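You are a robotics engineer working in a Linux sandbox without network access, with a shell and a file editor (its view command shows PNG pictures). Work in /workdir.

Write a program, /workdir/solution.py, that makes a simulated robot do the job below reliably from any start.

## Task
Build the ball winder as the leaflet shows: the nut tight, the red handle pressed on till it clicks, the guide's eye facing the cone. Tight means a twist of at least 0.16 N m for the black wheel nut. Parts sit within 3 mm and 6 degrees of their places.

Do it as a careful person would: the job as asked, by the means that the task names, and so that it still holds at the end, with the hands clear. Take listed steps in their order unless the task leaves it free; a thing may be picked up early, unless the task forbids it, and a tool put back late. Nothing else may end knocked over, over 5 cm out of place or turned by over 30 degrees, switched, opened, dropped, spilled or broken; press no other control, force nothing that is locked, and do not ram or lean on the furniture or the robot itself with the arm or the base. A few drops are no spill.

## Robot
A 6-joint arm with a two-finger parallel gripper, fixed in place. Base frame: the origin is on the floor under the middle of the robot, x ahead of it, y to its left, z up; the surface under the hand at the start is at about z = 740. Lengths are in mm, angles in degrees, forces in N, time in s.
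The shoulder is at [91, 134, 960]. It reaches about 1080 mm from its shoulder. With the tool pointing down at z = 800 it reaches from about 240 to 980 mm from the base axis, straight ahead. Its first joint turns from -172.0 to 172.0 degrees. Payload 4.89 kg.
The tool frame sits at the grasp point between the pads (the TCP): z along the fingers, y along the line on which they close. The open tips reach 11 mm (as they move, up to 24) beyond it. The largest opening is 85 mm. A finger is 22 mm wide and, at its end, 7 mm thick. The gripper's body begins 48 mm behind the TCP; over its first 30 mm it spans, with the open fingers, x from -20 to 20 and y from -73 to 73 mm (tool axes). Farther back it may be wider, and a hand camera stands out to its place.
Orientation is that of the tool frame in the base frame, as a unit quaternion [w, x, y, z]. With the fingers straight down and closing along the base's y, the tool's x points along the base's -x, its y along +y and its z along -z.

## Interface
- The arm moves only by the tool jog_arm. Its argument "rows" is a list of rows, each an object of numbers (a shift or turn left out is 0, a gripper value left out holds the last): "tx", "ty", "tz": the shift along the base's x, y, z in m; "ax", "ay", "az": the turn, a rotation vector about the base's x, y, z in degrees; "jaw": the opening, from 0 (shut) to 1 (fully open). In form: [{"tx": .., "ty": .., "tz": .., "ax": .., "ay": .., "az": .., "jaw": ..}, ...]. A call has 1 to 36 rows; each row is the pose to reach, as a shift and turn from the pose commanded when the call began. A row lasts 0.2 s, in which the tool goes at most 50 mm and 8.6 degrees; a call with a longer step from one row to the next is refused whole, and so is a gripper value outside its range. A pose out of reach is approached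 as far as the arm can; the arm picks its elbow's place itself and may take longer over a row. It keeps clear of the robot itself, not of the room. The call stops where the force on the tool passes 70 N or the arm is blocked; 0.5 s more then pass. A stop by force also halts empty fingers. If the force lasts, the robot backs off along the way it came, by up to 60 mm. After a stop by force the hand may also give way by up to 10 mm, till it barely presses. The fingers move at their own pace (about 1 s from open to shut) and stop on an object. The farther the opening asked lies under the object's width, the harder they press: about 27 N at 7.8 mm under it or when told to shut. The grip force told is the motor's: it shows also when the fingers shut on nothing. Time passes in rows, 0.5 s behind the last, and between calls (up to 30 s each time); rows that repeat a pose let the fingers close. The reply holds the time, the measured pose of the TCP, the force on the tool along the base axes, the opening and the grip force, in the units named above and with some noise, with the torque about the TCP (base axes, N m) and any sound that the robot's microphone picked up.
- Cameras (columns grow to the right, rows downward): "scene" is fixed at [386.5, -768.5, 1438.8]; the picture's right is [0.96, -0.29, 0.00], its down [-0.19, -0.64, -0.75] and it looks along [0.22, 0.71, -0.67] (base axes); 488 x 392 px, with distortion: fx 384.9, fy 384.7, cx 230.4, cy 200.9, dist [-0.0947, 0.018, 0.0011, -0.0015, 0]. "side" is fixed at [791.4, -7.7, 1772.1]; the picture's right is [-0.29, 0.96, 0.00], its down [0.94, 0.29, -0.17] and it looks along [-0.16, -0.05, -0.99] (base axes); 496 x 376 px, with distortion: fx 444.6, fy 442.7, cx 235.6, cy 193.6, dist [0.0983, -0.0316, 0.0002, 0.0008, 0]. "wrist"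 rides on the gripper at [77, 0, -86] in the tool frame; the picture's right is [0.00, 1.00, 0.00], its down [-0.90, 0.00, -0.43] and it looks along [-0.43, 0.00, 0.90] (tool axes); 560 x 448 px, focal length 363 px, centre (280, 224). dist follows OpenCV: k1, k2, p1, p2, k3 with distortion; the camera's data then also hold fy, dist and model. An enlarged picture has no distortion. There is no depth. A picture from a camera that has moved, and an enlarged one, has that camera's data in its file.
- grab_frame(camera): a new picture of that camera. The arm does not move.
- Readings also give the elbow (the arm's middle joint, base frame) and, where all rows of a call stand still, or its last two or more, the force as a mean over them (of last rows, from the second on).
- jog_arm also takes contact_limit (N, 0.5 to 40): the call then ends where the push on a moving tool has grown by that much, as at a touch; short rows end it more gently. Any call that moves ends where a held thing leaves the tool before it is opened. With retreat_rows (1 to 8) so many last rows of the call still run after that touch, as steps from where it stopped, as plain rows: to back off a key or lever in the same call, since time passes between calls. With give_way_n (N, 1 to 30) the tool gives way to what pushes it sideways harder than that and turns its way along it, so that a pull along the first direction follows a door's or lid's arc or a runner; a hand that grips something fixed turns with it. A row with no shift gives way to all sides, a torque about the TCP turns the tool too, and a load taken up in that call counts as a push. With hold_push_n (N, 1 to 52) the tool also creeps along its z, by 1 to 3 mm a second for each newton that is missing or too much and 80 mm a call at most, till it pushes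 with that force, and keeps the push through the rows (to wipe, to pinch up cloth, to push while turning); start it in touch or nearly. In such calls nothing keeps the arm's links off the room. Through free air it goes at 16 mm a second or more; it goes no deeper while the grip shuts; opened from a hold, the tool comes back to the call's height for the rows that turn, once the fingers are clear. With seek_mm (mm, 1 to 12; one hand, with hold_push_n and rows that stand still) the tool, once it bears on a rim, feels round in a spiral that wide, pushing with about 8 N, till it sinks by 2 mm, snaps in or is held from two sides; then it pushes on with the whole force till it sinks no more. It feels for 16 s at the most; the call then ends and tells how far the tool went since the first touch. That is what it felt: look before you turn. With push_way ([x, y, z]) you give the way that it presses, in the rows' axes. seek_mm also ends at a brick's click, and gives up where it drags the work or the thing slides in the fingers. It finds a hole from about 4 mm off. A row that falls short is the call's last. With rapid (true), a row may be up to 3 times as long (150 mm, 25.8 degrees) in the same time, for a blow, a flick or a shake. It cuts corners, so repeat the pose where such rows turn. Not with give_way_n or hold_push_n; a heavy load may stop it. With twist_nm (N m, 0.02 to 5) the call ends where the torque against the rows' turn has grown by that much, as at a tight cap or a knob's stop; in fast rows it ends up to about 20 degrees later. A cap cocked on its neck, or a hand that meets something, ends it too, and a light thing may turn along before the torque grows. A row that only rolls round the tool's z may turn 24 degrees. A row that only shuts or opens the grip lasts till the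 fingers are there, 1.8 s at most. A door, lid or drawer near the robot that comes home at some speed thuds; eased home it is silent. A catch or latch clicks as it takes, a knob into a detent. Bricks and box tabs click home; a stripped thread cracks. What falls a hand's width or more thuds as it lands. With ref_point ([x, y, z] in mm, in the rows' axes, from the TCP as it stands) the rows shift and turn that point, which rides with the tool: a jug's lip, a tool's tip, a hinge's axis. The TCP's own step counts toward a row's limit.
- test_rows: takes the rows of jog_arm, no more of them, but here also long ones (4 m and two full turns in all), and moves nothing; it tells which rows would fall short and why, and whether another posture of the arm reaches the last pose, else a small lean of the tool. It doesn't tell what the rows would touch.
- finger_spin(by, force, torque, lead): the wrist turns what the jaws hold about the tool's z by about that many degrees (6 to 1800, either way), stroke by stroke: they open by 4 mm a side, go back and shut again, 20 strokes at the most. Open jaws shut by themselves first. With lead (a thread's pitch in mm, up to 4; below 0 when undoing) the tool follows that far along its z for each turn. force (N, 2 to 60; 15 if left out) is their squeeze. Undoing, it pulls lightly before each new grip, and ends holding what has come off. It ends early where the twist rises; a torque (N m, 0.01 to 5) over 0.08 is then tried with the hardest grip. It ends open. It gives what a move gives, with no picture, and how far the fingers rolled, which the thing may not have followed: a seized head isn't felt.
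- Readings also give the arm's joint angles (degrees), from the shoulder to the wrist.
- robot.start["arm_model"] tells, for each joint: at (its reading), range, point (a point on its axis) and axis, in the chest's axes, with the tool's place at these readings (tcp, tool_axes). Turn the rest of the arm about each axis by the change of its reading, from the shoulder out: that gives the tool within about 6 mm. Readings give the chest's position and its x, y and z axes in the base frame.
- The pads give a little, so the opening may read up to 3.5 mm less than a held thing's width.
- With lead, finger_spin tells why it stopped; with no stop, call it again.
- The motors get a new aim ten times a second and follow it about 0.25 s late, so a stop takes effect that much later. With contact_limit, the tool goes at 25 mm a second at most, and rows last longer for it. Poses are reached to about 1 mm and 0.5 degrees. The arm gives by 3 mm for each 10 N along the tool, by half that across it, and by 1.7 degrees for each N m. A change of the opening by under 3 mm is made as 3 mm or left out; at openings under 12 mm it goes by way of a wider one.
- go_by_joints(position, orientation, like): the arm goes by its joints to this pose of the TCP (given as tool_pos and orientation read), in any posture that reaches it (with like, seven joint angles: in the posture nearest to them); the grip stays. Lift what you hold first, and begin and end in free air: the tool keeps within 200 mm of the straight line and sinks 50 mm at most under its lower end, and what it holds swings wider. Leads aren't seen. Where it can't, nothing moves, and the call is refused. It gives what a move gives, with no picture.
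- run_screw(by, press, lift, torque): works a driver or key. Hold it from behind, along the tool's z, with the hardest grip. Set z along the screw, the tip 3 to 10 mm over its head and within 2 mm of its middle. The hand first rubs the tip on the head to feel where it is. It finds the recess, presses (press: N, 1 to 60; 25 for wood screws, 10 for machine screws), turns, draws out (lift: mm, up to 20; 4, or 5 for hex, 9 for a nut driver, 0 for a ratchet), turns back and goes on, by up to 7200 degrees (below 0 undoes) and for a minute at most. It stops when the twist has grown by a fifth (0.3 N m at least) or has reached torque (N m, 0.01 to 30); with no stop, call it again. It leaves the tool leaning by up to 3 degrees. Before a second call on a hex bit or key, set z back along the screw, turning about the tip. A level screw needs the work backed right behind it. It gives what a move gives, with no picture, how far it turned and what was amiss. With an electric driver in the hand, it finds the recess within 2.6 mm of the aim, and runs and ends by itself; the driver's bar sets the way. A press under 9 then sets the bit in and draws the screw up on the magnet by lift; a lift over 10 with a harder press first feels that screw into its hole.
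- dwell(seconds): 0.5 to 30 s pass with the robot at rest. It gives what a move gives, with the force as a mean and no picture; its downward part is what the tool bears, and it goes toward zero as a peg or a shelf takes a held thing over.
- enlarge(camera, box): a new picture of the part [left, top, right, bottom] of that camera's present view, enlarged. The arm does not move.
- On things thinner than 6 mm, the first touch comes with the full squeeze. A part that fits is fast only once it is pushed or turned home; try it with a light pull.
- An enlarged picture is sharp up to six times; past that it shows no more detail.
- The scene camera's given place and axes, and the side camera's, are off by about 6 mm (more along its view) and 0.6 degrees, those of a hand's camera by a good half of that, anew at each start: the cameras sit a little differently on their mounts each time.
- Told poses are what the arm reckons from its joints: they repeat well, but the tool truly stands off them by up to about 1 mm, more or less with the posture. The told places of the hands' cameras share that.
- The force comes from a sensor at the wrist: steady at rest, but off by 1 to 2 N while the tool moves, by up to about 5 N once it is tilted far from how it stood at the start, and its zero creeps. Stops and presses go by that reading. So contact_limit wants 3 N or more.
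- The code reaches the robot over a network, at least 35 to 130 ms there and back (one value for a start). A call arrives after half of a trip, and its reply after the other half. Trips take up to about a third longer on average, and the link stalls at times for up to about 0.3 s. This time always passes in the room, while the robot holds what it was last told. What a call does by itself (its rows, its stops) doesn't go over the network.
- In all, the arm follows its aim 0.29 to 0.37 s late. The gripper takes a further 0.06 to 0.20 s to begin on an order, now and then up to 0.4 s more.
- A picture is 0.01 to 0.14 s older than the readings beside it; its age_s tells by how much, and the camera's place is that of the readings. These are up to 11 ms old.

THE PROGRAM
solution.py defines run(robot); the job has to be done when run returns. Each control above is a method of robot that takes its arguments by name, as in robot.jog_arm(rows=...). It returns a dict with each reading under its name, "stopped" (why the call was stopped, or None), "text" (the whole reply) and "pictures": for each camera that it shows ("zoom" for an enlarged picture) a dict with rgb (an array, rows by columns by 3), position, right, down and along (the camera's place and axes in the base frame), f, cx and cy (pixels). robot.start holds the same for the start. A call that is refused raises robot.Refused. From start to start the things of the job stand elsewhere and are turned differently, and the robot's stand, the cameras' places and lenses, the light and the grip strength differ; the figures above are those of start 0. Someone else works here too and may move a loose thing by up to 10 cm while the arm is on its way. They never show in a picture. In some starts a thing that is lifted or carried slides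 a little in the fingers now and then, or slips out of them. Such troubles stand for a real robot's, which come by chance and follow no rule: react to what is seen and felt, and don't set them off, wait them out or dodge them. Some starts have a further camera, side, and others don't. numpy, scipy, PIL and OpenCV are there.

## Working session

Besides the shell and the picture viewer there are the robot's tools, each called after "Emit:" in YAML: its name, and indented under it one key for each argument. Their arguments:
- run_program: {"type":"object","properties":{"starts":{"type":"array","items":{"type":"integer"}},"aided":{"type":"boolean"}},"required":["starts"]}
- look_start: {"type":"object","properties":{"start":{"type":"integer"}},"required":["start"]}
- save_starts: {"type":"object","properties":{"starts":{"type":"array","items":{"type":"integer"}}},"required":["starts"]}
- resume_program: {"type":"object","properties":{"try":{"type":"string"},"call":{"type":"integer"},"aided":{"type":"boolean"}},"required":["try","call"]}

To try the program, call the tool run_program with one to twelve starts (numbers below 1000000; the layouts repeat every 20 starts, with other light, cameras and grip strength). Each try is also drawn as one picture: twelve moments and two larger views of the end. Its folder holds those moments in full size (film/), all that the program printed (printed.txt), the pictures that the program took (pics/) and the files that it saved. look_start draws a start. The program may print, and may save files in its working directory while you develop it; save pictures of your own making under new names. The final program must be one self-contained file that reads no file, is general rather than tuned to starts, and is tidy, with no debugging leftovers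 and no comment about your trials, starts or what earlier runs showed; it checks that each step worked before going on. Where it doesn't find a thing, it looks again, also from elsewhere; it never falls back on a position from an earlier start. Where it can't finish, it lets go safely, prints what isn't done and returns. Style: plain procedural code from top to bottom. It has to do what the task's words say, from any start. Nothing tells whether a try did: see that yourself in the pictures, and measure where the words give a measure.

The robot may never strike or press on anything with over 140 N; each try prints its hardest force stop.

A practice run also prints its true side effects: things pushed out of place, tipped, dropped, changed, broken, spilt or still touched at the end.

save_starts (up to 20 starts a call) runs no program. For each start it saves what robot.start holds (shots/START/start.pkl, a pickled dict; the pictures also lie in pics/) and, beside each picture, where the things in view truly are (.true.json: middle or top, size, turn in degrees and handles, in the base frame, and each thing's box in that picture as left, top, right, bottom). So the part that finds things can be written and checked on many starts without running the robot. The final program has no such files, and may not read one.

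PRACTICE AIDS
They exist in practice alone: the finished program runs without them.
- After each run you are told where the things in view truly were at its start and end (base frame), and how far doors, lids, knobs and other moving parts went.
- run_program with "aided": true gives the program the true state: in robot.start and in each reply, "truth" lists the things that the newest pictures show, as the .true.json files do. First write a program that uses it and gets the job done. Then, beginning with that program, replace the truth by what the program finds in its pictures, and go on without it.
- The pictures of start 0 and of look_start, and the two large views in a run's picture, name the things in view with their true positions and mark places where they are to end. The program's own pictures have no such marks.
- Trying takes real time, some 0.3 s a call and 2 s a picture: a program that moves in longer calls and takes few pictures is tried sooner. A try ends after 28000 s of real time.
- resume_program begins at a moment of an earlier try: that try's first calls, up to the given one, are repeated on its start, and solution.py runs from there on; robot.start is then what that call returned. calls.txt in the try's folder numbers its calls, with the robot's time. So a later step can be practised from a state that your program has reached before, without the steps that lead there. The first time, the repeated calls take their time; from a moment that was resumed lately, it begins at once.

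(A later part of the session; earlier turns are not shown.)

```bash
cd /workdir; cat src/d_arm.py src/e_see.py
```

```text
# ---------------------------------------------------------------- the arm and its hand

DOWN = np.diag([-1.0, 1.0, -1.0, 1.0])
CAMERA = shift(77, 0, -86.9) @ turn(-25.5 * Y) @ turn(90 * Z)
SHOULDER = np.array([60.0, 0.0, 960.0])
UPPER_ARM, FOREARM = 425.0, 392.0
ROLL_LIMIT = 168.0
OPEN = 85.0


class Trouble(Exception):
    """A step went wrong and has to be begun again."""


def tip_reach(width):
    """How far the finger tips stand past the TCP."""
    return float(np.interp(width, [0, 18, 28, 36, 45, 60, 85], [23.8, 24.0, 23.5, 22.8, 21.6, 18.9, 11.2]))


def beads(start, end, radius):
    count = 2 + int(np.linalg.norm(np.subtract(end, start)) / radius / 1.1)
    return np.column_stack([np.linspace(start, end, count), np.full(count, radius)])


@functools.lru_cache(maxsize=64)
def hand_beads(width):
    """The hand as spheres (x, y, z, radius) in the tool's frame."""
    half, tip = width / 2, tip_reach(width)
    finger = [beads((-9, half + y, tip - 2), (9, half + y, tip - 2), 2.0) for y in (2, 5)]
    for side in (1, -1):
        finger += [beads((7.5 * side, half + 3.5, tip - 5), (7.5 * side, half + 3.5, tip - 38), 3.6),
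                   beads((4.5 * side, half + 7, tip - 12), (4.5 * side, half + 7, tip - 38), 7.0),
                   beads((6 * side, half + 9, tip - 47), (6 * side, half + 20, tip - 53), 12.5),
                   beads((6 * side, half + 20, tip - 53), (6 * side, 52, -72 - 0.3 * width), 13.5)]
    finger = np.vstack(finger)
    body = [beads((0, -22, -68), (0, 22, -68), 21), beads((0, 0, -108), (0, 0, -180), 41),
            beads((35, 0, -130), (85, 0, -105), 10), beads((86, 0, -103), (86, 0, -105), 25),
            beads((-42, 0, -98), (-42, 0, -122), 24)]
    return np.vstack([finger, finger * [1, -1, 1, 1]] + body)


def finger_shape(width):
    """What the fingers hide from the hand's camera."""
    half, tip = width / 2, tip_reach(width)
    pad = np.vstack([oblong(-11, 11, half, half + 7, tip), oblong(-11, 11, half, half + 13.5, tip - 7),
                     oblong(-11, 11, half, half + 13.5, tip - 38)])
    links = np.vstack([oblong(-15, 15, half - 1, half + 15, tip - 36), oblong(-20, 20, half - 2, half + 34, tip - 48),
                       oblong(-20, 20, 5, 70, -75)])
    return shape([piece * [1, side, 1] for piece in (pad, links) for side in (1, -1)])


def wrist_axes(position, axis):
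    """The wrist's centre, the direction of the arm's level joints, and the wrist's link, for a TCP and tool axis."""
    wrist = position - 242 * axis
    span = max(np.hypot(*(wrist - SHOULDER)[:2]), 135.0)
    swing = np.radians(bearing(wrist - SHOULDER)) - np.arcsin(134 / span)
    side = np.array([-np.sin(swing), np.cos(swing), 0.0])
    link = np.cross(axis, side)
    return wrist, side, link / max(np.linalg.norm(link), 1e-6)


def wrist_roll(tool):
    """The last joint's angle at this pose."""
    link = wrist_axes(tool[:3, 3], tool[:3, 2])[2]
    return float(np.degrees(np.arctan2(link @ tool[:3, 1], -link @ tool[:3, 0])))


def rolled_tool(position, axis, roll):
    link = wrist_axes(position, axis)[2]
    tool = shift(*position)
    tool[:3, :3] = np.column_stack([-link, np.cross(link, axis), axis])
    return tool @ turn(roll * Z)


def arm_beads(tool):
    """The wrist and forearm as spheres in the base frame; None where the pose is out of easy reach."""
    axis = tool[:3, 2]
    wrist, side, link = wrist_axes(tool[:3, 3], axis)
    end = wrist - 100 * link - 127 * side
    line = end - SHOULDER - 7 * side
    stretch = np.linalg.norm(line)
    if not 230 < stretch < 808 or abs(axis @ side) > 0.88 or abs(wrist_roll(tool)) > ROLL_LIMIT:
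        return None
    part = (stretch ** 2 + UPPER_ARM ** 2 - FOREARM ** 2) / (2 * stretch)
    elbow = end - line + (part * line + np.sqrt(UPPER_ARM ** 2 - part ** 2) * np.cross(line, side)) / stretch
    return np.vstack([beads(wrist + 50 * axis, wrist - 20 * axis, 46), beads(wrist, wrist - 120 * link, 46),
                      beads(wrist - 100 * link, end - 20 * side, 50), beads(end, elbow, 46)])


def room_left(spheres, things):
    """Least gap between spheres (base frame) and things given as (shape, pose)."""
    least = 200.0
    for thing, pose in things:
        local = carry(inverse(pose), spheres[:, :3])
        near = np.linalg.norm(local - thing["middle"], axis=1) - thing["radius"] - spheres[:, 3] < least
        if near.any():
            least = min(least, (distances(thing, local[near]) - spheres[near, 3]).min())
    return least


def placed(frame, spheres):
    return np.column_stack([carry(frame, spheres[:, :3]), spheres[:, 3]])


def clearance(world, tool, width, things, load=None):
    """Least gap of hand, arm and load to the things, and to the bench; both negative if out of reach."""
    arm = arm_beads(tool)
    if arm is None:
        return -100.0, -100.0
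    hand = hand_beads(round(width))
    spheres = np.vstack([arm, placed(tool, hand if load is None else np.vstack([hand, load]))])
    return room_left(spheres, things), (spheres[:, 2] - spheres[:, 3]).min() - world["bench"]


def filling(thing):
    """Spheres that fill a thing."""
    low, high = thing["points"].min(0), thing["points"].max(0)
    grid = np.stack(np.meshgrid(*[np.linspace(a + 4, b - 4, 2 + int((b - a) / 11)) for a, b in zip(low, high)]), -1)
    grid = grid.reshape(-1, 3)
    grid = grid[distances(thing, grid) < 1]
    return np.column_stack([grid, np.full(len(grid), 5.0)])


def obstacles(world, but=None):
    things = [(SHAPES[thing["kind"]], thing["pose"]) for thing in world["loose"] if thing is not but]
    things += [(SHAPES[thing["kind"]], thing["pose"]) for thing in world["built"].values() if thing is not but]
    if world["leaflet"] is None:
        return [(UNSEEN, shift(z=world["bench"] + 280))]
    if set(missing(world)) - {"offcut"} and world["held"] is None:
        things.append((UNSEEN, shift(z=world["bench"] + 112)))
    return things + [(BOARD, world["board"]), (LEAFLET_ROOM, world["leaflet"])]


# ---------------------------------------------------------------- moving


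def note(world, reply, aim=None):
    """Take the readings of a reply; aim is the pose that was commanded, if the call ran to its end."""
    w, x, y, z = reply["orientation"]
    tool = shift(*reply["tool_pos"] + world["offset"])
    tool[:3, :3] = Rotation.from_quat([x, y, z, w]).as_matrix()
    if aim is None or reply["stopped"] or np.linalg.norm((tool - aim)[:3, 3]) > 4:
        aim = tool
    else:
        position = 0.8 * aim[:3, 3] + 0.2 * tool[:3, 3]
        aim = turn(0.5 * turn_between(aim, tool)) @ aim
        aim[:3, 3] = position
    world.update(tool=tool, aim=aim, width=reply["width"], force=np.array(reply["ft_force"]), reply=reply)
    return reply


def row(origin, pose):
    values = [*(pose - origin)[:3, 3] / 1000, *turn_between(origin, pose)]
    return dict(zip(("tx", "ty", "tz", "ax", "ay", "az"), map(float, values)))


def follow(world, poses, **options):
    """Run through poses, one for each row, in as many calls as that takes."""
    while True:
        rows = []
        for pose in poses[:36]:
            if rows and np.linalg.norm(turn_between(world["aim"], pose)) > 160:
                break
            rows.append(row(world["aim"], pose))
        reply = note(world, world["robot"].jog_arm(rows=rows, **options), poses[len(rows) - 1])
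        poses = poses[len(rows):]
        if reply["stopped"] or not poses:
            return reply


def straight(start, goal, pace=30.0, eased=True):
    """Poses on the straight way between two poses, at most pace mm apart."""
    way, spin = (goal - start)[:3, 3], turn_between(start, goal)
    count = max(np.linalg.norm(way) / pace, np.linalg.norm(spin) / 7.0, 0.01)
    poses = []
    for share in shares(count, eased):
        pose = turn(share * spin) @ start
        pose[:3, 3] = start[:3, 3] + share * way
        poses.append(pose)
    return poses


def shares(count, eased=True):
    """Fractions of a way of count full steps, with a soft start and end."""
    steps = np.ones(int(np.ceil(count)))
    if eased:
        steps = np.concatenate([[0.4], steps, [0.55, 0.2]])
    return np.cumsum(steps) / steps.sum()


def swing(start, goal, pace):
    """Poses between two poses, with the last joint turning the way that stays inside its range."""
    way, roll = (goal - start)[:3, 3], wrist_roll(start)
    rolling = wrist_roll(goal) - roll
    tipping = np.cross(start[:3, 2], goal[:3, 2])
    tipping *= angle_between(start[:3, 2], goal[:3, 2]) / max(np.linalg.norm(tipping), 1e-9)
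    count = max(np.linalg.norm(way) / pace, abs(rolling) / 7.5, 0.01)
    while True:
        poses = [rolled_tool(start[:3, 3] + share * way, carry(turn(share * tipping), start[:3, 2]),
                             roll + share * rolling) for share in shares(count)]
        if max(np.linalg.norm(turn_between(a, b)) for a, b in zip([start] + poses, poses)) < 7.9:
            return poses
        count = count * 1.15 + 0.5


def slide(world, goal, pace=25.0):
    """Straight move through free air."""
    if follow(world, straight(world["aim"], goal, pace))["stopped"]:
        raise Trouble("the move was stopped: " + world["reply"]["stopped"])


def feel(world, goal, limit, pace=3.0, **options):
    """Straight move that ends at a touch; tells whether it touched."""
    poses = straight(world["aim"], goal, pace, eased=False)
    return bool(follow(world, poses, contact_limit=limit, **options)["stopped"])


def route(world, goal):
    """Rows' poses up, across and down to the goal, at the least height that is clear; None if there is none."""
    start, held = world["aim"], world["held"]
    things = obstacles(world)
    load = None if held is None else placed(held["grip"], filling(SHAPES[held["kind"]]))
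    ends = [min(clearance(world, pose, world["width"], things, load)) for pose in (start, goal)]
    wanted = min(18.0, max(ends[0], 6.0) - 1, ends[1] - 1)
    for height in np.arange(min(start[2, 3], goal[2, 3]), world["bench"] + 520, 20.0):
        first, last = (shift(z=max(height - pose[2, 3], 0)) @ pose for pose in (start, goal))
        across = swing(first, last, 45.0 if held is None else 35.0)
        if all(min(clearance(world, pose, world["width"], things, load)) >= wanted for pose in across):
            rise = straight(start, first) if first[2, 3] > start[2, 3] + 0.1 else []
            return rise + across + (straight(last, goal) if last[2, 3] > goal[2, 3] + 0.1 else [])
    return None


def travel(world, goal):
    poses = route(world, goal)
    if poses is None:
        middle = (world["aim"][:3, 3] + goal[:3, 3]) / 2 - SHOULDER
        position = SHOULDER + [*(middle[:2] * 560 / np.hypot(*middle[:2])), world["bench"] + 330 - SHOULDER[2]]
        poses = route(world, rolled_tool(position, -Z, (wrist_roll(world["aim"]) + wrist_roll(goal)) / 2))
        if poses is not None and not follow(world, poses)["stopped"]:
            poses = route(world, goal)
    if poses is None:
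        raise Trouble("no clear way for the hand")
    if follow(world, poses)["stopped"]:
        raise Trouble("the move was stopped: " + world["reply"]["stopped"])


def set_jaw(world, width):
    aim = world["aim"]
    note(world, world["robot"].jog_arm(rows=[{"jaw": float(np.clip(width / OPEN, 0, 1))}]), aim)


# ---------------------------------------------------------------- looking


def make_view(world, picture, on_hand):
    rgb, f = picture["rgb"], picture["f"]
    middle = np.array([picture["cx"], picture["cy"]]) - 0.5
    if "dist" in picture:
        lens = np.array([[f, 0, middle[0]], [0, picture.get("fy", f), middle[1]], [0, 0, 1]])
        plain = np.array([[f, 0, middle[0]], [0, f, middle[1]], [0, 0, 1]])
        rgb = cv2.undistort(rgb, lens, np.asarray(picture["dist"], float), None, plain)
    told = shift(*picture["position"])
    told[:3, :3] = Rotation.from_matrix(np.column_stack([picture[k] for k in ("right", "down", "along")])).as_matrix()
    view = {"rgb": rgb, "f": f, "middle": middle, "size": np.array(rgb.shape[1::-1]), "told": told, "eye": told,
            "lab": cv2.cvtColor(rgb.astype(np.float32) / 255, cv2.COLOR_RGB2Lab) * np.float32([1, 1.5, 1.5]),
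            "slopes": {}, "covers": []}
    if on_hand:
        view["eye"] = told @ world["mount"]
        view["covers"] = [(finger_shape(world["width"]), inverse(CAMERA @ world["mount"]), world["blur"])]
        # The camera's told places are the frame of work; the arm's readings are brought into line with them.
        tool = told @ inverse(CAMERA)
        world["looks"] += 1
        change = (tool - world["tool"])[:3, 3] * max(1 / world["looks"], 0.15)
        world.update(tool=tool, aim=shift(*change) @ world["aim"], offset=world["offset"] + change)
    return view


def picture(world, camera="wrist"):
    return make_view(world, world["robot"].grab_frame(camera=camera)["pictures"][camera], camera == "wrist")


def close_up(world, points, margin):
    """An enlarged picture from the hand that holds these points (base frame) and a margin (mm) round them."""
    lens = world["lens"]
    ahead = carry(inverse(world["tool"] @ CAMERA @ world["mount"]), points)
    place = pixels(lens, ahead)
    half = np.ptp(place, axis=0) / 2 + margin * lens["f"] / max(ahead[:, 2].min(), 50.0)
    half = max((half / lens["size"]).max(), 0.1) * lens["size"]
    if half[0] > 0.42 * lens["size"][0]:
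        return picture(world)
    centre = np.clip((place.min(0) + place.max(0)) / 2, half, lens["size"] - half)
    box = [float(value) for value in (*(centre - half), *(centre + half))]
    return make_view(world, world["robot"].enlarge(camera="wrist", box=box)["pictures"]["zoom"], True)


def look_from(world, point, distance, slants=(25.5, 12, 0, 38, 50), headings=None):
    """Bring the hand's camera to where it looks at the point, slanted by the first angle that can be reached."""
    things, choices = obstacles(world), []
    for rank, slant in enumerate(slants):
        for heading in np.arange(0, 360, 15.0) if headings is None else headings:
            tool = turn(heading * Z) @ turn((25.5 - slant) * Y) @ DOWN
            tool[:3, 3] = point - carry(tool @ CAMERA, distance * Z)
            effort = 400 * rank + abs(wrist_roll(tool) - wrist_roll(world["aim"]))
            choices.append((effort + 0.3 * abs(wrist_roll(tool)), tool))
    for _, tool in sorted(choices, key=lambda choice: choice[0]):
        if min(clearance(world, tool, world["width"], things)) > 25:
            travel(world, tool)
            return True
    return False


def on_level(view, place, height):
    """The point at this height that a pixel shows."""
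    ray = np.append((np.asarray(place) - view["middle"]) / view["f"], 1.0) @ view["eye"][:3, :3].T
    return view["eye"][:3, 3] + ray * (height - view["eye"][2, 3]) / min(ray[2], -1e-3)


def silhouette(view, thing, pose, corner=(0, 0), size=None):
    """Mask of a thing at a pose in the camera's frame."""
    width, height = view["size"] if size is None else size
    mask = np.zeros((height, width), np.uint8)
    ahead = carry(pose, thing["points"])
    flat = np.clip(pixels(view, ahead) - corner, -8000, 8000)
    for span in thing["solids"]:
        if (ahead[span, 2] > 1).any():
            cv2.fillConvexPoly(mask, cv2.convexHull((flat[span] * 8).astype(np.int32)), 1, shift=3)
    return mask


def grown(mask, radius):
    side = 2 * int(np.ceil(radius)) + 1
    return cv2.dilate(mask.astype(np.uint8), cv2.getStructuringElement(cv2.MORPH_ELLIPSE, (side, side)))


def colour_maps(view):
    """For each colour of the kit, how likely each pixel has it."""
    if "colours" not in view:
        logs = np.log(cv2.GaussianBlur(view["rgb"].astype(np.float32), (0, 0), 0.7) + 4)
        tones = np.dstack([logs[..., 0] - logs[..., 1], logs[..., 2] - logs[..., 1], logs[..., 1]])
        green = (tones[..., 0] < 0.03) & (tones[..., 1] < -0.1) & (tones[..., 2] > 3.6)
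        bench = np.median(tones[green], axis=0) if green.sum() > 200 else np.float32([-0.06, -0.3, 4.9])
        odds = {name: sum(np.exp(-0.5 * np.minimum((((tones - bench - mean) / spread) ** 2).sum(2), 60))
                          for mean, spread in modes) for name, modes in COLOURS.items()}
        total = sum(odds.values()) + 1e-4
        view["colours"] = {name: (value / total).astype(np.float32) for name, value in odds.items()}
    return view["colours"]


def bench_area(view):
    """Mask of the bench top, with all that stands on it."""
    green = cv2.morphologyEx((colour_maps(view)["bench"] > 0.5).astype(np.uint8), cv2.MORPH_OPEN, np.ones((5, 5)))
    count, labels, stats, _ = cv2.connectedComponentsWithStats(green)
    area = np.zeros_like(green)
    if count > 1:
        large = np.isin(labels, 1 + np.flatnonzero(stats[1:, 4] > 0.1 * stats[1:, 4].max()))
        cv2.fillConvexPoly(area, cv2.convexHull(cv2.findNonZero(large.astype(np.uint8))), 1)
    return area


def blobs(view, mask, height, least_area):
    """Middles (base frame, at this height) of the mask's patches of at least that many square mm, largest first."""
    mask = cv2.morphologyEx(mask.astype(np.uint8), cv2.MORPH_OPEN, np.ones((3, 3)))
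    count, _, stats, centres = cv2.connectedComponentsWithStats(mask)
    found = []
    for k in 1 + np.argsort(-stats[1:count, 4]):
        point = on_level(view, centres[k], height)
        if stats[k, 4] * (carry(inverse(view["eye"]), point)[2] / view["f"]) ** 2 > least_area:
            found.append(point)
    return found


def match(view, thing, pose, likely, known, reach):
    """Shift a thing on its level, by up to reach mm, to where it best covers the likely pixels; pose and score."""
    seen = inverse(view["eye"]) @ pose
    centre = carry(seen, thing["middle"])
    if centre[2] < 60:
        return pose, 0.0
    scale = view["f"] / centre[2]
    band, reach = max(2.0, 4 * scale), int(reach * scale) + 2
    flat = pixels(view, carry(seen, thing["points"]))
    corner = np.floor(flat.min(0) - band - 1).astype(int)
    size = np.minimum(np.ceil(flat.max(0) + band + 1).astype(int) - corner, 900)
    inside = silhouette(view, thing, seen, corner, size)
    around = grown(inside, band) - inside
    window = np.float32([[1, 0, reach - corner[0]], [0, 1, reach - corner[1]]])
    likely, known = (cv2.warpAffine(np.float32(image), window, tuple(int(n) for n in size + 2 * reach))
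                     for image in (likely * known, known))
    means = []
    for mask in (np.float32(inside), np.float32(around)):
        weight = cv2.matchTemplate(known, mask, cv2.TM_CCORR)
        means.append(cv2.matchTemplate(likely, mask, cv2.TM_CCORR) / np.maximum(weight, 0.7 * mask.sum() + 1))
    _, score, _, best = cv2.minMaxLoc(means[0] - means[1])
    middle = carry(pose, thing["middle"])
    return shift(*on_level(view, pixels(view, centre) + best - reach, middle[2]) - middle) @ pose, score


def resting(thing, attitude, point, level):
    """Pose of a thing with this attitude, its middle over the point, lying on the level."""
    middle = carry(attitude, thing["middle"])
    return shift(point[0] - middle[0], point[1] - middle[1], level - carry(attitude, thing["points"])[:, 2].min()) @ attitude


def best_match(view, thing, attitudes, point, level, likely, known, reach):
    pose, _ = max((match(view, thing, resting(thing, attitude, point, level), likely, known, reach)
                   for attitude in attitudes), key=lambda result: result[1])
    return match(view, thing, pose, likely, known, 6)


def unhidden(view, things=()):
    """Mask of the pixels that neither the fingers nor the given things take up."""
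    covers = [(thing, pose) for thing, pose, _ in view["covers"]]
    covers += [(thing, inverse(view["eye"]) @ pose) for thing, pose in things]
    mask = np.zeros(view["size"][::-1], np.uint8)
    for k, (thing, pose) in enumerate(covers):
        mask |= grown(silhouette(view, thing, pose), 14 if k < len(view["covers"]) else 2)
    return 1 - mask


def spot_board(world, view):
    """Rough pose of the board in a picture, or None; which end is which stays open."""
    likely, known = colour_maps(view)["teak"] + colour_maps(view)["walnut"], unhidden(view)
    attitudes = [turn(heading * Z) for heading in range(0, 180, 6)]
    results = [best_match(view, BOARD, attitudes, point, world["bench"], likely, known, 60)
               for point in blobs(view, (likely > 0.5) * bench_area(view) * known, world["bench"] + 15, 6000)[:4]]
    pose, score = max(results, key=lambda result: result[1], default=(None, 0.0))
    return pose if score > 0.5 else None


def spot_leaflet(world, view):
    """Pose of the leaflet, which stands facing the board, or None.  Goes by its lower edge and its sides."""
    slope = np.array([132, 0, 265]) / 296.0
    edge = [(y * Y, slope) for y in np.linspace(-200, 200, 21)]
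    edge += [(210 * side * Y + up * slope, -side * Y) for side in (1, -1) for up in np.linspace(10, 130, 7)]
    probes = np.array([[point + sign * gap * inward for point, inward in edge for gap in (4, 12, 30)] for sign in (1, -1)])
    probes[1, :, 2] = np.maximum(probes[1, :, 2], 0)
    known = np.pad(unhidden(view, [(BOARD, world["board"])])[1:-1, 1:-1], 1)
    green = colour_maps(view)["bench"]
    draws = np.random.default_rng(0).uniform(-1, 1, (2500, 3))
    draws[0] = 0
    best, most = None, 0.45
    for side in (0, 180):
        pose = shift(z=world["bench"] - world["board"][2, 3]) @ world["board"] @ turn(side * Z) @ shift(200)
        for spread in ((140, 200, 15), (30, 40, 6), (8, 10, 2)):
            poses = np.array([pose @ shift(x, y) @ turn(a * Z) for x, y, a in draws * spread])
            seen = inverse(view["eye"]) @ poses
            inner, outer = (pixels(view, np.einsum("hij,nj->hni", seen[:, :3, :3], points) + seen[:, None, :3, 3])
                            for points in probes)
            scores = (sample((1 - green) * known, inner) * sample(green * known, outer)).mean(1)
            pose = poses[scores.argmax()]
        if scores.max() > most:
            best, most = pose, scores.max()
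    return best
```

```bash
cd /workdir; cat src/f_find.py src/g_grip.py
```

```text
# ---------------------------------------------------------------- finding the things


def find_board(world):
    """Find the board and the leaflet from above; the fixed cameras tell where to look first."""
    points = [np.array([650 * np.cos(a), 650 * np.sin(a), world["bench"]]) for a in np.radians([0, 40, -40, 80, -80])]
    for camera in ("side", "scene"):
        if camera in world["robot"].start["pictures"]:
            pose = spot_board(world, picture(world, camera))
            if pose is not None:
                points = [pose[:3, 3], pose[:3, 3] + 70 * pose[:3, 0], pose[:3, 3] - 70 * pose[:3, 0]] + points
    for point in points:
        if not look_from(world, point, 520, (12, 0, 25.5)):
            continue
        view = picture(world)
        pose = spot_board(world, view)
        if pose is None:
            continue
        zoom = close_up(world, carry(pose, BOARD["points"]), 15)
        pose = refine(BOARD, zoom, pose, (5, 5, 0, 0, 0, 2))[0]
        pose, quality = max((refine(FITTINGS, zoom, pose @ turn(end * Z), (1, 1, 0, 0, 0, 0.3)) for end in (0, 180)),
                            key=lambda result: result[1])
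        if quality > 0.5:
            world["board"] = shift(z=world["bench"] + BOARD_HEIGHT - pose[2, 3]) @ pose
            world["leaflet"] = spot_leaflet(world, view)
            if world["leaflet"] is not None:
                world["sights"].append(view)
                return
    raise Trouble("the board with its leaflet is not to be seen")


def measure_board(world, distance, headings):
    """Look at the board from several sides; fit its place and the camera's seat on the hand to all such pictures."""
    board, views = world["board"], world["sights"]
    for heading in np.array(headings) + bearing(board[:3, 3] - SHOULDER):
        if any(look_from(world, carry(board, -10 * Y), distance + more, [25.5], heading + np.array([0, 15, -15]))
               for more in (0, 40, 80)):
            views.append(picture(world))

    def placing(x, view):
        return inverse(view["told"] @ nudge(x[:6])) @ board @ shift(*x[6:8]) @ turn(x[8] * Z)

    x, quality = fine_fit(BOARD, views, placing, np.array([4, 4, 4, 0.5, 0.5, 0.5, 5, 5, 1]),
                          lambda view: view["covers"], reaches=(6, 5, 4, 3, 2, 1.5, 1, 0.7, 0.5, 0.5))
    trace("calibration", x, quality, len(views))
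    if len(views) < 3 or quality < 0.5:
        raise Trouble("the board can't be measured")
    world.update(board=board @ shift(*x[6:8]) @ turn(x[8] * Z), mount=nudge(x[:6]), blur=world["blur"] * 0.45)


def in_the_way(world, but=None):
    """Shapes and poses of the known things that may hide another."""
    things = [thing for thing in world["loose"] + list(world["built"].values()) if thing is not but]
    return [(SHAPES[thing["kind"]], thing["pose"]) for thing in things] + [(LEAFLET, world["leaflet"])]


def missing(world):
    kinds = [step[1] for step in STEPS] + ["offcut"]
    for thing in world["loose"] + list(world["built"].values()) + ([world["held"]] if world["held"] else []):
        kinds.remove(thing["kind"])
    return kinds


def level_at(world, point):
    """Height of what a thing would lie on at this point."""
    x, y, _ = carry(inverse(world["board"]), point)
    if "wheel" in world["built"] and np.hypot(x, y - WHEEL_PIN) < 70:
        return world["built"]["wheel"]["pose"][2, 3] + 13
    return world["board"][2, 3] if abs(x) < 60 and abs(y) < 140 else world["bench"]


def likeness(view, kind):
    return sum(colour_maps(view)[colour] for colour in PARTS[kind]["colours"])


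def attitudes(kind, rest, step):
    if PARTS[kind]["round"] and abs(rest[2, 2]) > 0.99:
        return [rest]
    return [turn(heading * Z) @ rest for heading in range(0, 360, step)]


def turn_wheel(view, pose, others):
    """The wheel's pose, turned so that its crank pin lies on the picture's edges."""
    covers = view["covers"] + [(other, inverse(view["eye"]) @ at, 0.6) for other, at in others]
    scores = []
    for angle in range(0, 360, 2):
        seen = inverse(view["eye"]) @ pose @ turn(angle * Z)
        points, normal = outline(CRANK_PIN, seen, view, covers)
        blur = float(np.clip(round(0.6 * view["f"] / seen[2, 3]), 1, 6))
        power = contrast(view, pixels(view, carry(seen, points)), normal, blur) if len(points) > 12 else np.zeros(1)
        scores.append((power / (power + 20.0)).mean())
    return refine(CRANK_PIN, view, pose @ turn(2 * np.argmax(scores) * Z), (0.2, 0.2, 0, 0, 0, 1.5), pose, others)


def examine(world, kind, point, rests):
    """Pose of a part near this point, from a close picture, and how well it fits."""
    thing, level, others = SHAPES[kind], level_at(world, point), in_the_way(world)
    reach = thing["radius"] + 8
    view = close_up(world, point + block(-reach, reach, -reach, reach, 0, 0), 0)
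    likely, known = likeness(view, kind), unhidden(view, others)
    best = (None, 0.0)
    for rest in rests:
        rough = [best_match(view, thing, [attitude], point, level, likely, known, 25)
                 for attitude in attitudes(kind, rest, 360 if kind == "wheel" else 20)]
        for pose, score in rough:
            if score > max(0.25, 0.8 * max(result[1] for result in rough)):
                pose, quality = refine(thing, view, pose, (2, 2, 0, 0, 0, 0 if len(rough) == 1 else 7), others=others)
                best = max(best, (pose, quality), key=lambda result: result[1])
        if best[1] > 0.75:
            break
    if kind == "wheel" and best[0] is not None:
        pose, quality = turn_wheel(view, best[0], others)
        return pose, min(quality, best[1])
    return best


def take_stock(world):
    """Take a picture; forget the parts that are gone from their places and add those that are newly seen."""
    view = picture(world)
    for thing in list(world["loose"]):
        known = unhidden(view, in_the_way(world, thing))
        inside = silhouette(view, SHAPES[thing["kind"]], inverse(view["eye"]) @ thing["pose"])
        if in_frame(view, thing) and (inside * known).sum() > 0.85 * inside.sum():
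            if match(view, SHAPES[thing["kind"]], thing["pose"], likeness(view, thing["kind"]), known, 5)[1] < 0.2:
                forget(world, thing)
    for kind in sorted(missing(world), key=lambda kind: -SHAPES[kind]["radius"]):
        thing, likely = SHAPES[kind], likeness(view, kind)
        known = unhidden(view, in_the_way(world))
        rests = PARTS[kind]["rests"][:None if kind in world["handled"] else 1]
        found = []
        for point in blobs(view, (likely > 0.5) * known * bench_area(view), world["bench"] + thing["middle"][2], 100)[:8]:
            found.append(best_match(view, thing, [a for rest in rests for a in attitudes(kind, rest, 30)], point,
                                    level_at(world, point), likely, known, 0.6 * thing["radius"] + 8))
        for pose, score in sorted(found, key=lambda result: -result[1])[:3]:
            if score > 0.35 and in_frame(view, {"kind": kind, "pose": pose}):
                pose, quality = examine(world, kind, carry(pose, thing["middle"]), rests)
                trace("examined", kind, round(score, 2), round(quality, 2), pose)
                if quality > 0.45:
                    world["loose"].append({"kind": kind, "pose": pose})
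                    break
    return view


def in_frame(view, thing):
    ahead = carry(inverse(view["eye"]) @ thing["pose"], SHAPES[thing["kind"]]["points"])
    place = pixels(view, ahead)
    return bool((ahead[:, 2] > 60).all() and ((place > 0) & (place < view["size"])).all(1).mean() > 0.9)


def forget(world, thing):
    world["loose"] = [other for other in world["loose"] if other is not thing]


def bench_point(world, behind, along):
    """The point on the bench so far behind the board's middle, seen from the robot, and so far along the board."""
    away = np.sign(world["board"][:3, 0] @ (world["board"][:3, 3] - SHOULDER))
    return carry(world["board"], [away * behind, along, -BOARD_HEIGHT])


def survey(world, first=()):
    """Look over the bench from above, from one place after the other, till all parts are known."""
    places = [(0, 0), (0, -300), (0, 300), (-220, -300), (-220, 300), (150, -330), (150, 330), (-250, 0), (80, 0),
              (-100, -560), (-100, 560)]
    points = list(first) + [bench_point(world, x, y) for x, y in places]
    for slants, distance in (((0, 12, 25.5), 520), ((25.5, 12, 38), 400)):
        for count, point in enumerate(points):
            if not missing(world) or missing(world) == ["offcut"] and (count > 4 or slants[0]):
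                return
            if look_from(world, point, distance, slants):
                take_stock(world)


def look_again(world, thing, spread):
    """Refit a thing from where the hand is; tells whether it is still there."""
    kind, others = thing["kind"], in_the_way(world, thing) + [(FITTINGS, world["board"])]
    view = close_up(world, carry(thing["pose"], SHAPES[kind]["points"]), spread + 4)
    turning = 0 if kind == "wheel" or PARTS[kind]["round"] and abs(thing["pose"][2, 2]) > 0.9 else 3
    pose, quality = refine(SHAPES[kind], view, thing["pose"], (spread, spread, 0, 0, 0, turning),
                           shift(*thing["pose"][:3, 3]), others)
    if kind == "wheel":
        pose = refine(CRANK_PIN, view, pose, (0.1, 0.1, 0, 0, 0, 1.5), pose, others)[0]
    trace("look again", kind, (pose - thing["pose"])[:3, 3], pose, quality)
    if quality > 0.5:
        thing["pose"] = pose
    return quality > 0.5


# ---------------------------------------------------------------- gripping

LEANS = (0, 15, -15, 30, -30, 45, -45, 60, -60, 90, -90)


def tilt_of(pose):
    return angle_between(pose[:3, 2], Z)


def grip_pose(thing, spin, lean):
    """The tool's pose in a part's frame: the pads bear on both sides of its axis, their corners clear below."""
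    part, pose = PARTS[thing["kind"]], thing["pose"]
    floor, top = part["zone"]
    slant = np.radians(abs(lean))
    if tilt_of(pose) < 45:
        aside = min(11 * np.cos(slant), max(3.0, (top - floor - 5) / max(np.tan(slant), 1e-3)))
    else:
        below = carry(pose, (floor + 11) * Z)[2] - carry(pose, SHAPES[thing["kind"]]["points"])[:, 2].min()
        aside = 22 * np.cos(slant) - min(below - 2.2, 11.0)
    corner = turn(spin * Z) @ shift(np.copysign(aside, lean), 0, floor) @ turn(lean * Y)
    return corner @ shift(-np.copysign(11, lean), 0, tip_reach(part["width"])) @ DOWN


def way_in(kind, grip):
    """How far the tool has to draw back along its axis to be clear of the part."""
    ahead = carry(inverse(grip), SHAPES[kind]["points"])
    return tip_reach(PARTS[kind]["width"]) - ahead[np.abs(ahead[:, 0]) < 25, 2].min() + 14


def hand_room(world, kind, pose, grip, opening, things, rise):
    """Least gap round the hand as it comes to a part or leaves it, and as it lifts or lowers the part."""
    tool, width = pose @ grip, PARTS[kind]["width"]
    if abs(tool[2, 1]) > 0.36 or tool[2, 2] > -0.45:
        return -1.0
    own, back = things + [(SHAPES[kind], pose)], way_in(kind, grip)
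    gap, low = clearance(world, tool, opening, own)
    if min(gap, low) < 0.8:
        return -1.0
    gaps = [gap] + [clearance(world, tool @ shift(z=-share * back), opening, own)[0] for share in (0.25, 0.6, 1)]
    gaps += [clearance(world, shift(*share * rise) @ tool, width, things)[0] for share in (0, 0.5, 1)]
    return min(gaps)


def plan_grip(world, thing, seat, rise, leans=LEANS):
    """The most upright grip that can take the thing up and lower it onto the seat; None if there is none."""
    kind, things = thing["kind"], obstacles(world, thing)
    part = PARTS[kind]
    spins = (90, 270) if kind == "guide" else range(0, 360, 15)
    others = [(SHAPES[other["kind"]], other["pose"]) for other in world["loose"] if other is not thing]
    if min(room_left(placed(shift(*share * rise) @ seat, filling(SHAPES[kind])), others) for share in (0, 0.5, 1)) < 2:
        return None

    def merit(pose, grip, opening, way):
        gap = hand_room(world, kind, pose, grip, opening, things, way)
        return -np.inf if gap < 1.2 else min(gap, 4.0) - abs(wrist_roll(pose @ grip)) / 200

    def cost(lean):
        return max(abs(tilt_of(pose) - abs(lean)) for pose in (thing["pose"], seat)) / 20

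    best = (-np.inf, None)
    for lean in sorted(leans, key=cost):
        if best[0] > 3.5 - cost(lean) or cost(lean) > 3.1:
            break
        grips = [grip_pose(thing, spin, lean) for spin in spins]
        ends = [merit(seat, grip, part["width"] + 9, rise) for grip in grips]
        for opening, penalty in ((part["width"] + 15, 0), (part["width"] + 8, 1)):
            for k, grip in enumerate(grips):
                end = int(np.argmax(ends)) if part["round"] else k
                if ends[end] > -np.inf and abs((thing["pose"] @ grip)[2, 1]) < 0.14:
                    value = (merit(thing["pose"], grip, opening, 40 * Z) + ends[end]) / 2 - penalty - cost(lean)
                    if value > best[0]:
                        best = (value, {"grip": grip, "opening": opening, "spin": spins[k] - spins[end], "lean": lean})
    return best[1]


def take_hold(world, thing, plan):
    """Look at a part once more from close by, then go in and grip it."""
    kind, grip = thing["kind"], plan["grip"]
    back = way_in(kind, grip)
    trace("PLAN", kind, plan["opening"], plan["spin"], plan["lean"], thing["pose"] @ grip)
    set_jaw(world, plan["opening"])
    travel(world, thing["pose"] @ grip @ shift(z=-back))
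    world["last"] = thing["pose"][:3, 3]
    there = look_again(world, thing, 2.5)
    tool = thing["pose"] @ grip
    forget(world, thing)
    if not there:
        raise Trouble(f"the {kind} is not where it was")
    near = tool @ shift(z=8 - back)
    if follow(world, straight(world["aim"], near, 4, False) + straight(near, tool, 4), contact_limit=6)["stopped"]:
        trace("stopped", said(world["reply"]))
        slide(world, tool @ shift(z=-back))
        raise Trouble(f"the fingers met something on the way to the {kind}")
    set_jaw(world, 0)
    world["handled"].add(kind)
    world["held"] = {"kind": kind, "from": thing["pose"] @ turn(plan["spin"] * Z), "grip": inverse(world["tool"]) @ thing["pose"]}
    trace("gripped", kind, world["width"], world["reply"]["gripper_force"], world["held"]["grip"])
    world["held"]["grip"] = shift(y=-world["held"]["grip"][1, 3]) @ world["held"]["grip"] @ turn(plan["spin"] * Z)
    if abs(world["width"] - PARTS[kind]["width"]) > 4:
        let_go(world)
        raise Trouble(f"the grip on the {kind} is wrong")


def check_grip(world):
    """Measure how the held part sits in the fingers; tells whether it has slid."""
    held = world["held"]
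    thing = SHAPES[held["kind"]]
    view = close_up(world, carry(world["tool"] @ held["grip"], thing["points"]), 10)
    pose, axes = world["tool"] @ held["grip"], world["tool"] @ shift(z=15)
    still, fit = refine(thing, view, pose, (0.25, 0.3, 0.25, 0.2, 0.2, 0.2), axes, rough=False)
    moved, better = refine(thing, view, pose, (4, 0.4, 4, 0.5, 6, 0.5), axes)
    for p, q in ((still, fit), (moved, better)):
        grip = inverse(world["tool"]) @ p
        trace("in hand", (grip - held["grip"])[:3, 3], turn_between(held["grip"], grip), q, world["width"])
    if max(fit, better) < 0.5:
        raise Trouble(f"the {held['kind']} does not sit right in the fingers")
    slid = better > fit + 0.08
    held["grip"] = inverse(world["tool"]) @ (moved if slid else still)
    return slid


def let_go(world):
    """Open the fingers and draw them back from the part."""
    held = world["held"]
    set_jaw(world, max(world["width"], PARTS[held["kind"]]["width"]) + 9)
    world["held"] = None
    slide(world, world["aim"] @ shift(z=-way_in(held["kind"], inverse(held["grip"]))), 12)


def set_down(world, rest):
    """Stand or lay the held part on the bench."""
    held = world["held"]
    travel(world, shift(z=16) @ rest @ inverse(held["grip"]))
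    feel(world, shift(z=-10) @ rest @ inverse(held["grip"]), 5, 2.0)
    thing = {"kind": held["kind"], "pose": rest}
    world["last"] = rest[:3, 3]
    let_go(world)
    if look_again(world, thing, 2.5):
        world["loose"].append(thing)


def free_places(world):
    """The roomiest points of bare bench between the robot and the board."""
    if not look_from(world, bench_point(world, -190, 0), 520, (0, 12, 25.5)):
        return []
    view = take_stock(world)
    bare = cv2.medianBlur(np.uint8(colour_maps(view)["bench"] > 0.3), 5) * unhidden(view)
    room = cv2.distanceTransform(np.pad(bare[1:-1, 1:-1], 1), cv2.DIST_L2, 3) * 520 / view["f"]
    points = np.array([bench_point(world, x, y) for x in range(-260, -99, 20) for y in range(-340, 341, 20)])
    rooms = sample(room, pixels(view, carry(inverse(view["eye"]), points)))[:]
    places = []
    for k in np.argsort(-rooms):
        if rooms[k] > 55 and all(np.linalg.norm(points[k] - point) > 110 for point, _ in places):
            places.append((points[k], rooms[k]))
    return places[:4]


def make_room(world, thing, seat, rise, leans):
    """Move the part, or else a neighbour of it or of its seat, to a free place, so that the part can be fitted."""
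    places = free_places(world)

    def nearness(other):
        return min(np.linalg.norm((other["pose"] - pose)[:2, 3]) for pose in (thing["pose"], seat))

    movers = sorted((other for other in world["loose"] if other["kind"] != "offcut"), key=nearness)
    for mover in [other for other in movers if nearness(other) < 200]:
        kind, rest = mover["kind"], PARTS[mover["kind"]]["rests"][0]
        without = dict(world, loose=[other for other in world["loose"] if other is not mover])
        for point, room in places:
            for heading in bearing(point - SHOULDER) + np.array([180, 90, -90, 0]):
                moved = {"kind": kind, "pose": resting(SHAPES[kind], turn(heading * Z) @ rest, point, world["bench"])}
                plan = room > SHAPES[kind]["radius"] + 10 and plan_grip(world, mover, moved["pose"], 30 * Z)
                trial = dict(without, loose=without["loose"] + [moved])
                if plan and (mover is not thing or plan_grip(trial, moved, seat, rise, leans)):
                    take_hold(world, mover, plan)
                    return set_down(world, moved["pose"])
    raise Trouble(f"there is no way to grip the {thing['kind']}")
```

```bash
cd /workdir; cat src/h_job.py src/y_world.py src/z_run.py dev/devlib.py dev/build.sh dev/last.sh dev/ov.py dev/load.py
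```

```text
# ---------------------------------------------------------------- the steps


def touch(world, point, reach=8.0):
    """Lower the shut finger tips onto something at this point; its height, or None if they meet nothing."""
    things, choices = obstacles(world), []
    for roll in range(-150, 151, 30):
        tool = rolled_tool(point + (tip_reach(0) + reach) * Z, -Z, roll)
        choices.append((min(clearance(world, tool, 0, things)[0], reach - 1) - 0.005 * abs(roll), tool))
    gap, tool = max(choices, key=lambda choice: choice[0])
    if gap < 2:
        return None
    set_jaw(world, 0)
    travel(world, tool)
    return world["tool"][2, 3] - tip_reach(0) if feel(world, shift(z=-2 * reach) @ tool, 4, 1.5) else None


def level_board(world):
    """Feel the board's height, which the pictures tell only roughly."""
    for spot in ([0, -100, 0], [0, 75, 0]):
        height = touch(world, carry(world["board"], spot))
        if height is not None:
            rise = height - world["board"][2, 3]
            world["bench"] += rise
            for pose in [world["board"], world["leaflet"]] + [thing["pose"] for thing in world["loose"]]:
                pose[2, 3] += rise
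            trace("board height", height)
            return slide(world, shift(z=60) @ world["aim"])


def fetch(world, kind, seat):
    """Get a part into the hand, gripped so that it can go onto the seat."""
    rise, leans = (PARTS[kind]["entry"] + 10) * seat[:3, 2], (0,) if kind == "nut" else LEANS
    for _ in range(4):
        if set(missing(world)) - {"offcut"}:
            set_jaw(world, OPEN)
            survey(world, [world["last"]])
        things = [thing for thing in world["loose"] if thing["kind"] == kind]
        if not things:
            raise Trouble(f"no {kind} is to be seen")
        for thing in things:
            plan = plan_grip(world, thing, seat, rise, leans)
            if plan:
                return take_hold(world, thing, plan)
        set_jaw(world, OPEN)
        make_room(world, things[0], seat, rise, leans)
    raise Trouble(f"the {kind} can't be gripped")


def height_over(world, seat):
    return (inverse(seat) @ world["tool"] @ world["held"]["grip"])[2, 3]


def lower_onto(world, seat, home):
    """Bring the held part over its pin or socket and lower it till it is within home mm of its seat."""
    held = world["held"]
    entry = PARTS[held["kind"]]["entry"]
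    travel(world, seat @ shift(z=entry + 10) @ inverse(held["grip"]))
    for _ in range(3):
        if check_grip(world):
            slide(world, seat @ shift(z=entry + 7) @ inverse(held["grip"]), 5)
            check_grip(world)
        over, end = (seat @ shift(z=z) @ inverse(held["grip"]) for z in (entry + 3, -2))
        follow(world, straight(world["aim"], over, 3, False) + straight(over, end, 3, False), contact_limit=6)
        trace("down", inverse(seat) @ world["tool"] @ held["grip"], said(world["reply"]))
        if height_over(world, seat) > home:
            note(world, world["robot"].jog_arm(rows=[{}], hold_push_n=10, seek_mm=3, push_way=(-seat[:3, 2]).tolist()))
            trace("seek", inverse(seat) @ world["tool"] @ held["grip"], said(world["reply"]))
        if height_over(world, seat) <= home:
            return
        slide(world, shift(*(entry + 10 - height_over(world, seat)) * seat[:3, 2]) @ world["aim"], 6)
    raise Trouble(f"the {held['kind']} does not go onto its place")


def tighten(world):
    """Run the nut down, then try it with a twist."""
    for _ in range(8):
        reply = note(world, world["robot"].finger_spin(by=1800, force=15, torque=0.24, lead=1.0))
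        trace("spin", world["tool"], said(reply))
        if reply["stopped"]:
            set_jaw(world, 0)
            before = world["tool"]
            reply = note(world, world["robot"].jog_arm(rows=[{"az": -0.6 * k} for k in range(1, 13)], twist_nm=0.2))
            trace("twist", turn_between(before, world["tool"]), said(reply))
            if reply["stopped"]:
                return
    raise Trouble("the nut does not get tight")


def press_handle(world, seat):
    height = touch(world, carry(seat, [0, 0, 55]))
    trace("handle top", height - seat[2, 3])
    for limit in (10, 20, 30, 40):
        feel(world, shift(z=-25) @ world["aim"], limit, 1.5)
        trace("press", limit, world["tool"][2, 3] - tip_reach(0) - seat[2, 3], said(world["reply"]), list(world["reply"]))
    slide(world, shift(z=40) @ world["aim"])
    set_jaw(world, 60)


def build(world, name, kind, base, place):
    seat = (world["board"] if base == "board" else world["built"][base]["pose"]) @ place
    fetch(world, kind, seat)
    lower_onto(world, seat, {"nut": 7.5, "handle": 12}.get(kind, 2.0))
    if kind == "nut":
        tighten(world)
    if kind == "guide":
        reply = note(world, world["robot"].jog_arm(rows=[{}] * 10, hold_push_n=20, push_way=[0, 0, -1]))
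        trace("push", inverse(seat) @ world["tool"] @ world["held"]["grip"], said(reply))
    let_go(world)
    thing = world["built"][name] = {"kind": kind, "pose": seat}
    if kind == "handle":
        picture(world)
        press_handle(world, seat)
    look_again(world, thing, 1.0)


def new_world(robot):
    lens = robot.start["pictures"]["wrist"]
    world = {"robot": robot, "bench": 740.0, "mount": np.eye(4), "blur": 5.0, "board": None,
             "leaflet": None, "offset": np.zeros(3), "looks": 0, "sights": [], "loose": [], "built": {}, "held": None, "handled": set(),
             "lens": {"f": lens["f"], "middle": np.array([lens["cx"], lens["cy"]]),
                      "size": np.array(lens["rgb"].shape[1::-1])}}
    note(world, robot.start)
    return world


def run(robot):
    world = new_world(robot)
    find_board(world)
    measure_board(world, 280, (0, 120, -120))
    survey(world)
    level_board(world)
    set_jaw(world, OPEN)
    measure_board(world, 185, (-140, -50, 40, 130))
    for name, kind, base, place in STEPS:
        for _ in range(3):
            try:
                build(world, name, kind, base, place)
                break
            except Trouble as trouble:
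                print(f"{name}: {trouble}")
                trace(said(world["reply"]))
                if world["held"]:
                    picture(world)
                    if world["width"] < 8:
                        world["held"] = None
                        world["last"] = world["tool"][:3, 3] * [1, 1, 0] + world["bench"] * Z
                    else:
                        set_down(world, world["held"]["from"])
        else:
            return
    slide(world, shift(z=120) @ world["aim"])
    picture(world)
import pickle, time, os
np.set_printoptions(precision=2, suppress=True, linewidth=200)
_LOG = []
_mv = make_view
def make_view(world, picture, on_hand):
    v = _mv(world, picture, on_hand)
    import inspect
    tag = '/'.join(f.function for f in inspect.stack()[1:4] if f.function not in ('picture', 'close_up', '<module>'))
    v['n'] = len(_LOG)
    _LOG.append(dict(picture, tag=tag, on_hand=on_hand, world=pickle.loads(pickle.dumps({k: w for k, w in world.items() if k not in ('robot', 'reply', 'lens', 'sights')})), t=world['reply']['t']))
    return v
def dump():
    pickle.dump(_LOG, open('shots.pkl', 'wb'))
def brief(T):
    return '[%.2f %.2f %.2f | yaw %.1f tilt %.1f>%.0f]' % (*T[:3, 3], bearing(T[:3, 0]), angle_between(T[:3, 2], Z), bearing(T[:3, 2]))

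def trace(*a):
    print('   ', *[brief(x) if isinstance(x, np.ndarray) and x.shape == (4, 4) else (round(float(x), 2) if isinstance(x, (float, np.floating)) else x) for x in a], '#%d' % (len(_LOG) - 1))

def said(r):
    return ' | '.join(l for l in r['text'].split('\n') if l.split(':')[0] not in ('t','tool_pos','orientation','joint angles','elbow','chest position','chest axes','gripper_force'))
_run = run
def run(robot):
    try:
        _run(robot)
    finally:
        dump()
#!/bin/bash
cd /workdir; cat src/*.py dev/devlib.py "$@" > solution.py; python3 -c "import ast;ast.parse(open('solution.py').read())"
#!/bin/bash
cd /workdir; n=$(ls runs | tail -1 | cut -d_ -f1); for d in runs/${n}_*${1}; do echo "== $d"; sed -e 's/ | joints allow a turn about the tool.s z of: \[[^]]*\]//' -e 's/; the commanded pose[^#]*/ /' $d/printed.txt | cut -c1-${2:-420}; done
exec(open('/workdir/dev/load.py').read())
L=pickle.load(open(f'/workdir/runs/{sys.argv[1]}/shots.pkl','rb'))
ims=[]
for a in sys.argv[2:]:
    plain=a.endswith('p'); n=int(a.rstrip('p'))
    v,w=view_of(L[n]); im=v['rgb'].copy()
    if not plain:
        things=[(SHAPES[t['kind']],t['pose']) for t in w['loose']+list(w['built'].values())]
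        if w['board'] is not None: things.append((BOARD,w['board']))
        if w['held']: things.append((SHAPES[w['held']['kind']],w['tool']@w['held']['grip']))
        if w['leaflet'] is not None: things.append((LEAFLET,w['leaflet']))
        for k,(t,p) in enumerate(things):
            if carry(inverse(v['eye'])@p,t['middle'])[2]>20: draw(im,v,t,p,others=things[:k]+things[k+1:])
    ims.append(label(im,f"{n} {L[n]['tag']}"))
mont(ims,min(len(ims),3) if len(ims)!=4 else 2,640 if len(ims)>4 else 800)
import glob,pickle,json,sys,time
for f in sorted(glob.glob('/workdir/src/*.py')): exec(compile(open(f).read(),f,'exec'))
from PIL import Image
np.set_printoptions(precision=2,suppress=True,linewidth=200)
class Fake:
    def __init__(s,start): s.start=start
def brief(T):
    return '[%.2f %.2f %.2f | yaw %.1f tilt %.1f>%.0f]' % (*T[:3, 3], bearing(T[:3, 0]), angle_between(T[:3, 2], Z), bearing(T[:3, 2]))
def mont(ims,cols=4,w=500,name='m'):
    h=w*4//5; ims=[cv2.resize(i,(w,h),interpolation=cv2.INTER_AREA) for i in ims]
    while len(ims)%cols: ims.append(np.zeros((h,w,3),np.uint8))
    Image.fromarray(np.vstack([np.hstack(ims[i:i+cols]) for i in range(0,len(ims),cols)])).save(f'/workdir/pics/{name}.png')
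def draw(im,view,thing,pose,col=(0,255,255),others=()):
    P=inverse(view['eye'])@pose
    pts,n=outline(thing,P,view,view['covers']+[(o,inverse(view['eye'])@a,.6) for o,a in others])
    for q in pixels(view,carry(P,pts))[::2]: cv2.circle(im,tuple((q*16).astype(int).tolist()),9,col,-1,cv2.LINE_AA,4)
def truths(s):
    seen={}
    for f in glob.glob(f'/workdir/shots/{s%20}/pics/*.true.json'):
        for t in json.load(open(f))['things']: seen[(t['name'],tuple(t['centre']))]=t
    return list(seen.values())
def label(im,t): cv2.putText(im,str(t),(5,20),0,.65,(255,255,0),2); return im
def trace(*a):
    print('   ', *[brief(x) if isinstance(x, np.ndarray) and x.shape == (4, 4) else (round(float(x), 2) if isinstance(x, (float, np.floating)) else x) for x in a])
def shots(run):
    L=pickle.load(open(glob.glob(f'/workdir/runs/{run:03d}_*/shots.pkl')[0],'rb')); return L
def view_of(p):
    w=dict(p['world']); w['lens']={'f':363.,'middle':np.array([280.,224.]),'size':np.array([560,448])}
    return make_view(w,p,p['on_hand']),w
def big(v,k=1.7):
    im=cv2.resize(v['rgb'],None,fx=k,fy=k,interpolation=cv2.INTER_CUBIC)
    return im,dict(v,f=v['f']*k,middle=(v['middle']+.5)*k-.5,size=v['size']*k)
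def view_of(p):
    w=dict(p['world']); w['lens']={'f':363.,'middle':np.array([280.,224.]),'size':np.array([560,448])}; w.setdefault('looks',5); w.setdefault('offset',np.zeros(3))
    return make_view(w,p,p['on_hand']),w
def log(name): return pickle.load(open(f'/workdir/runs/{name}/shots.pkl','rb'))
```

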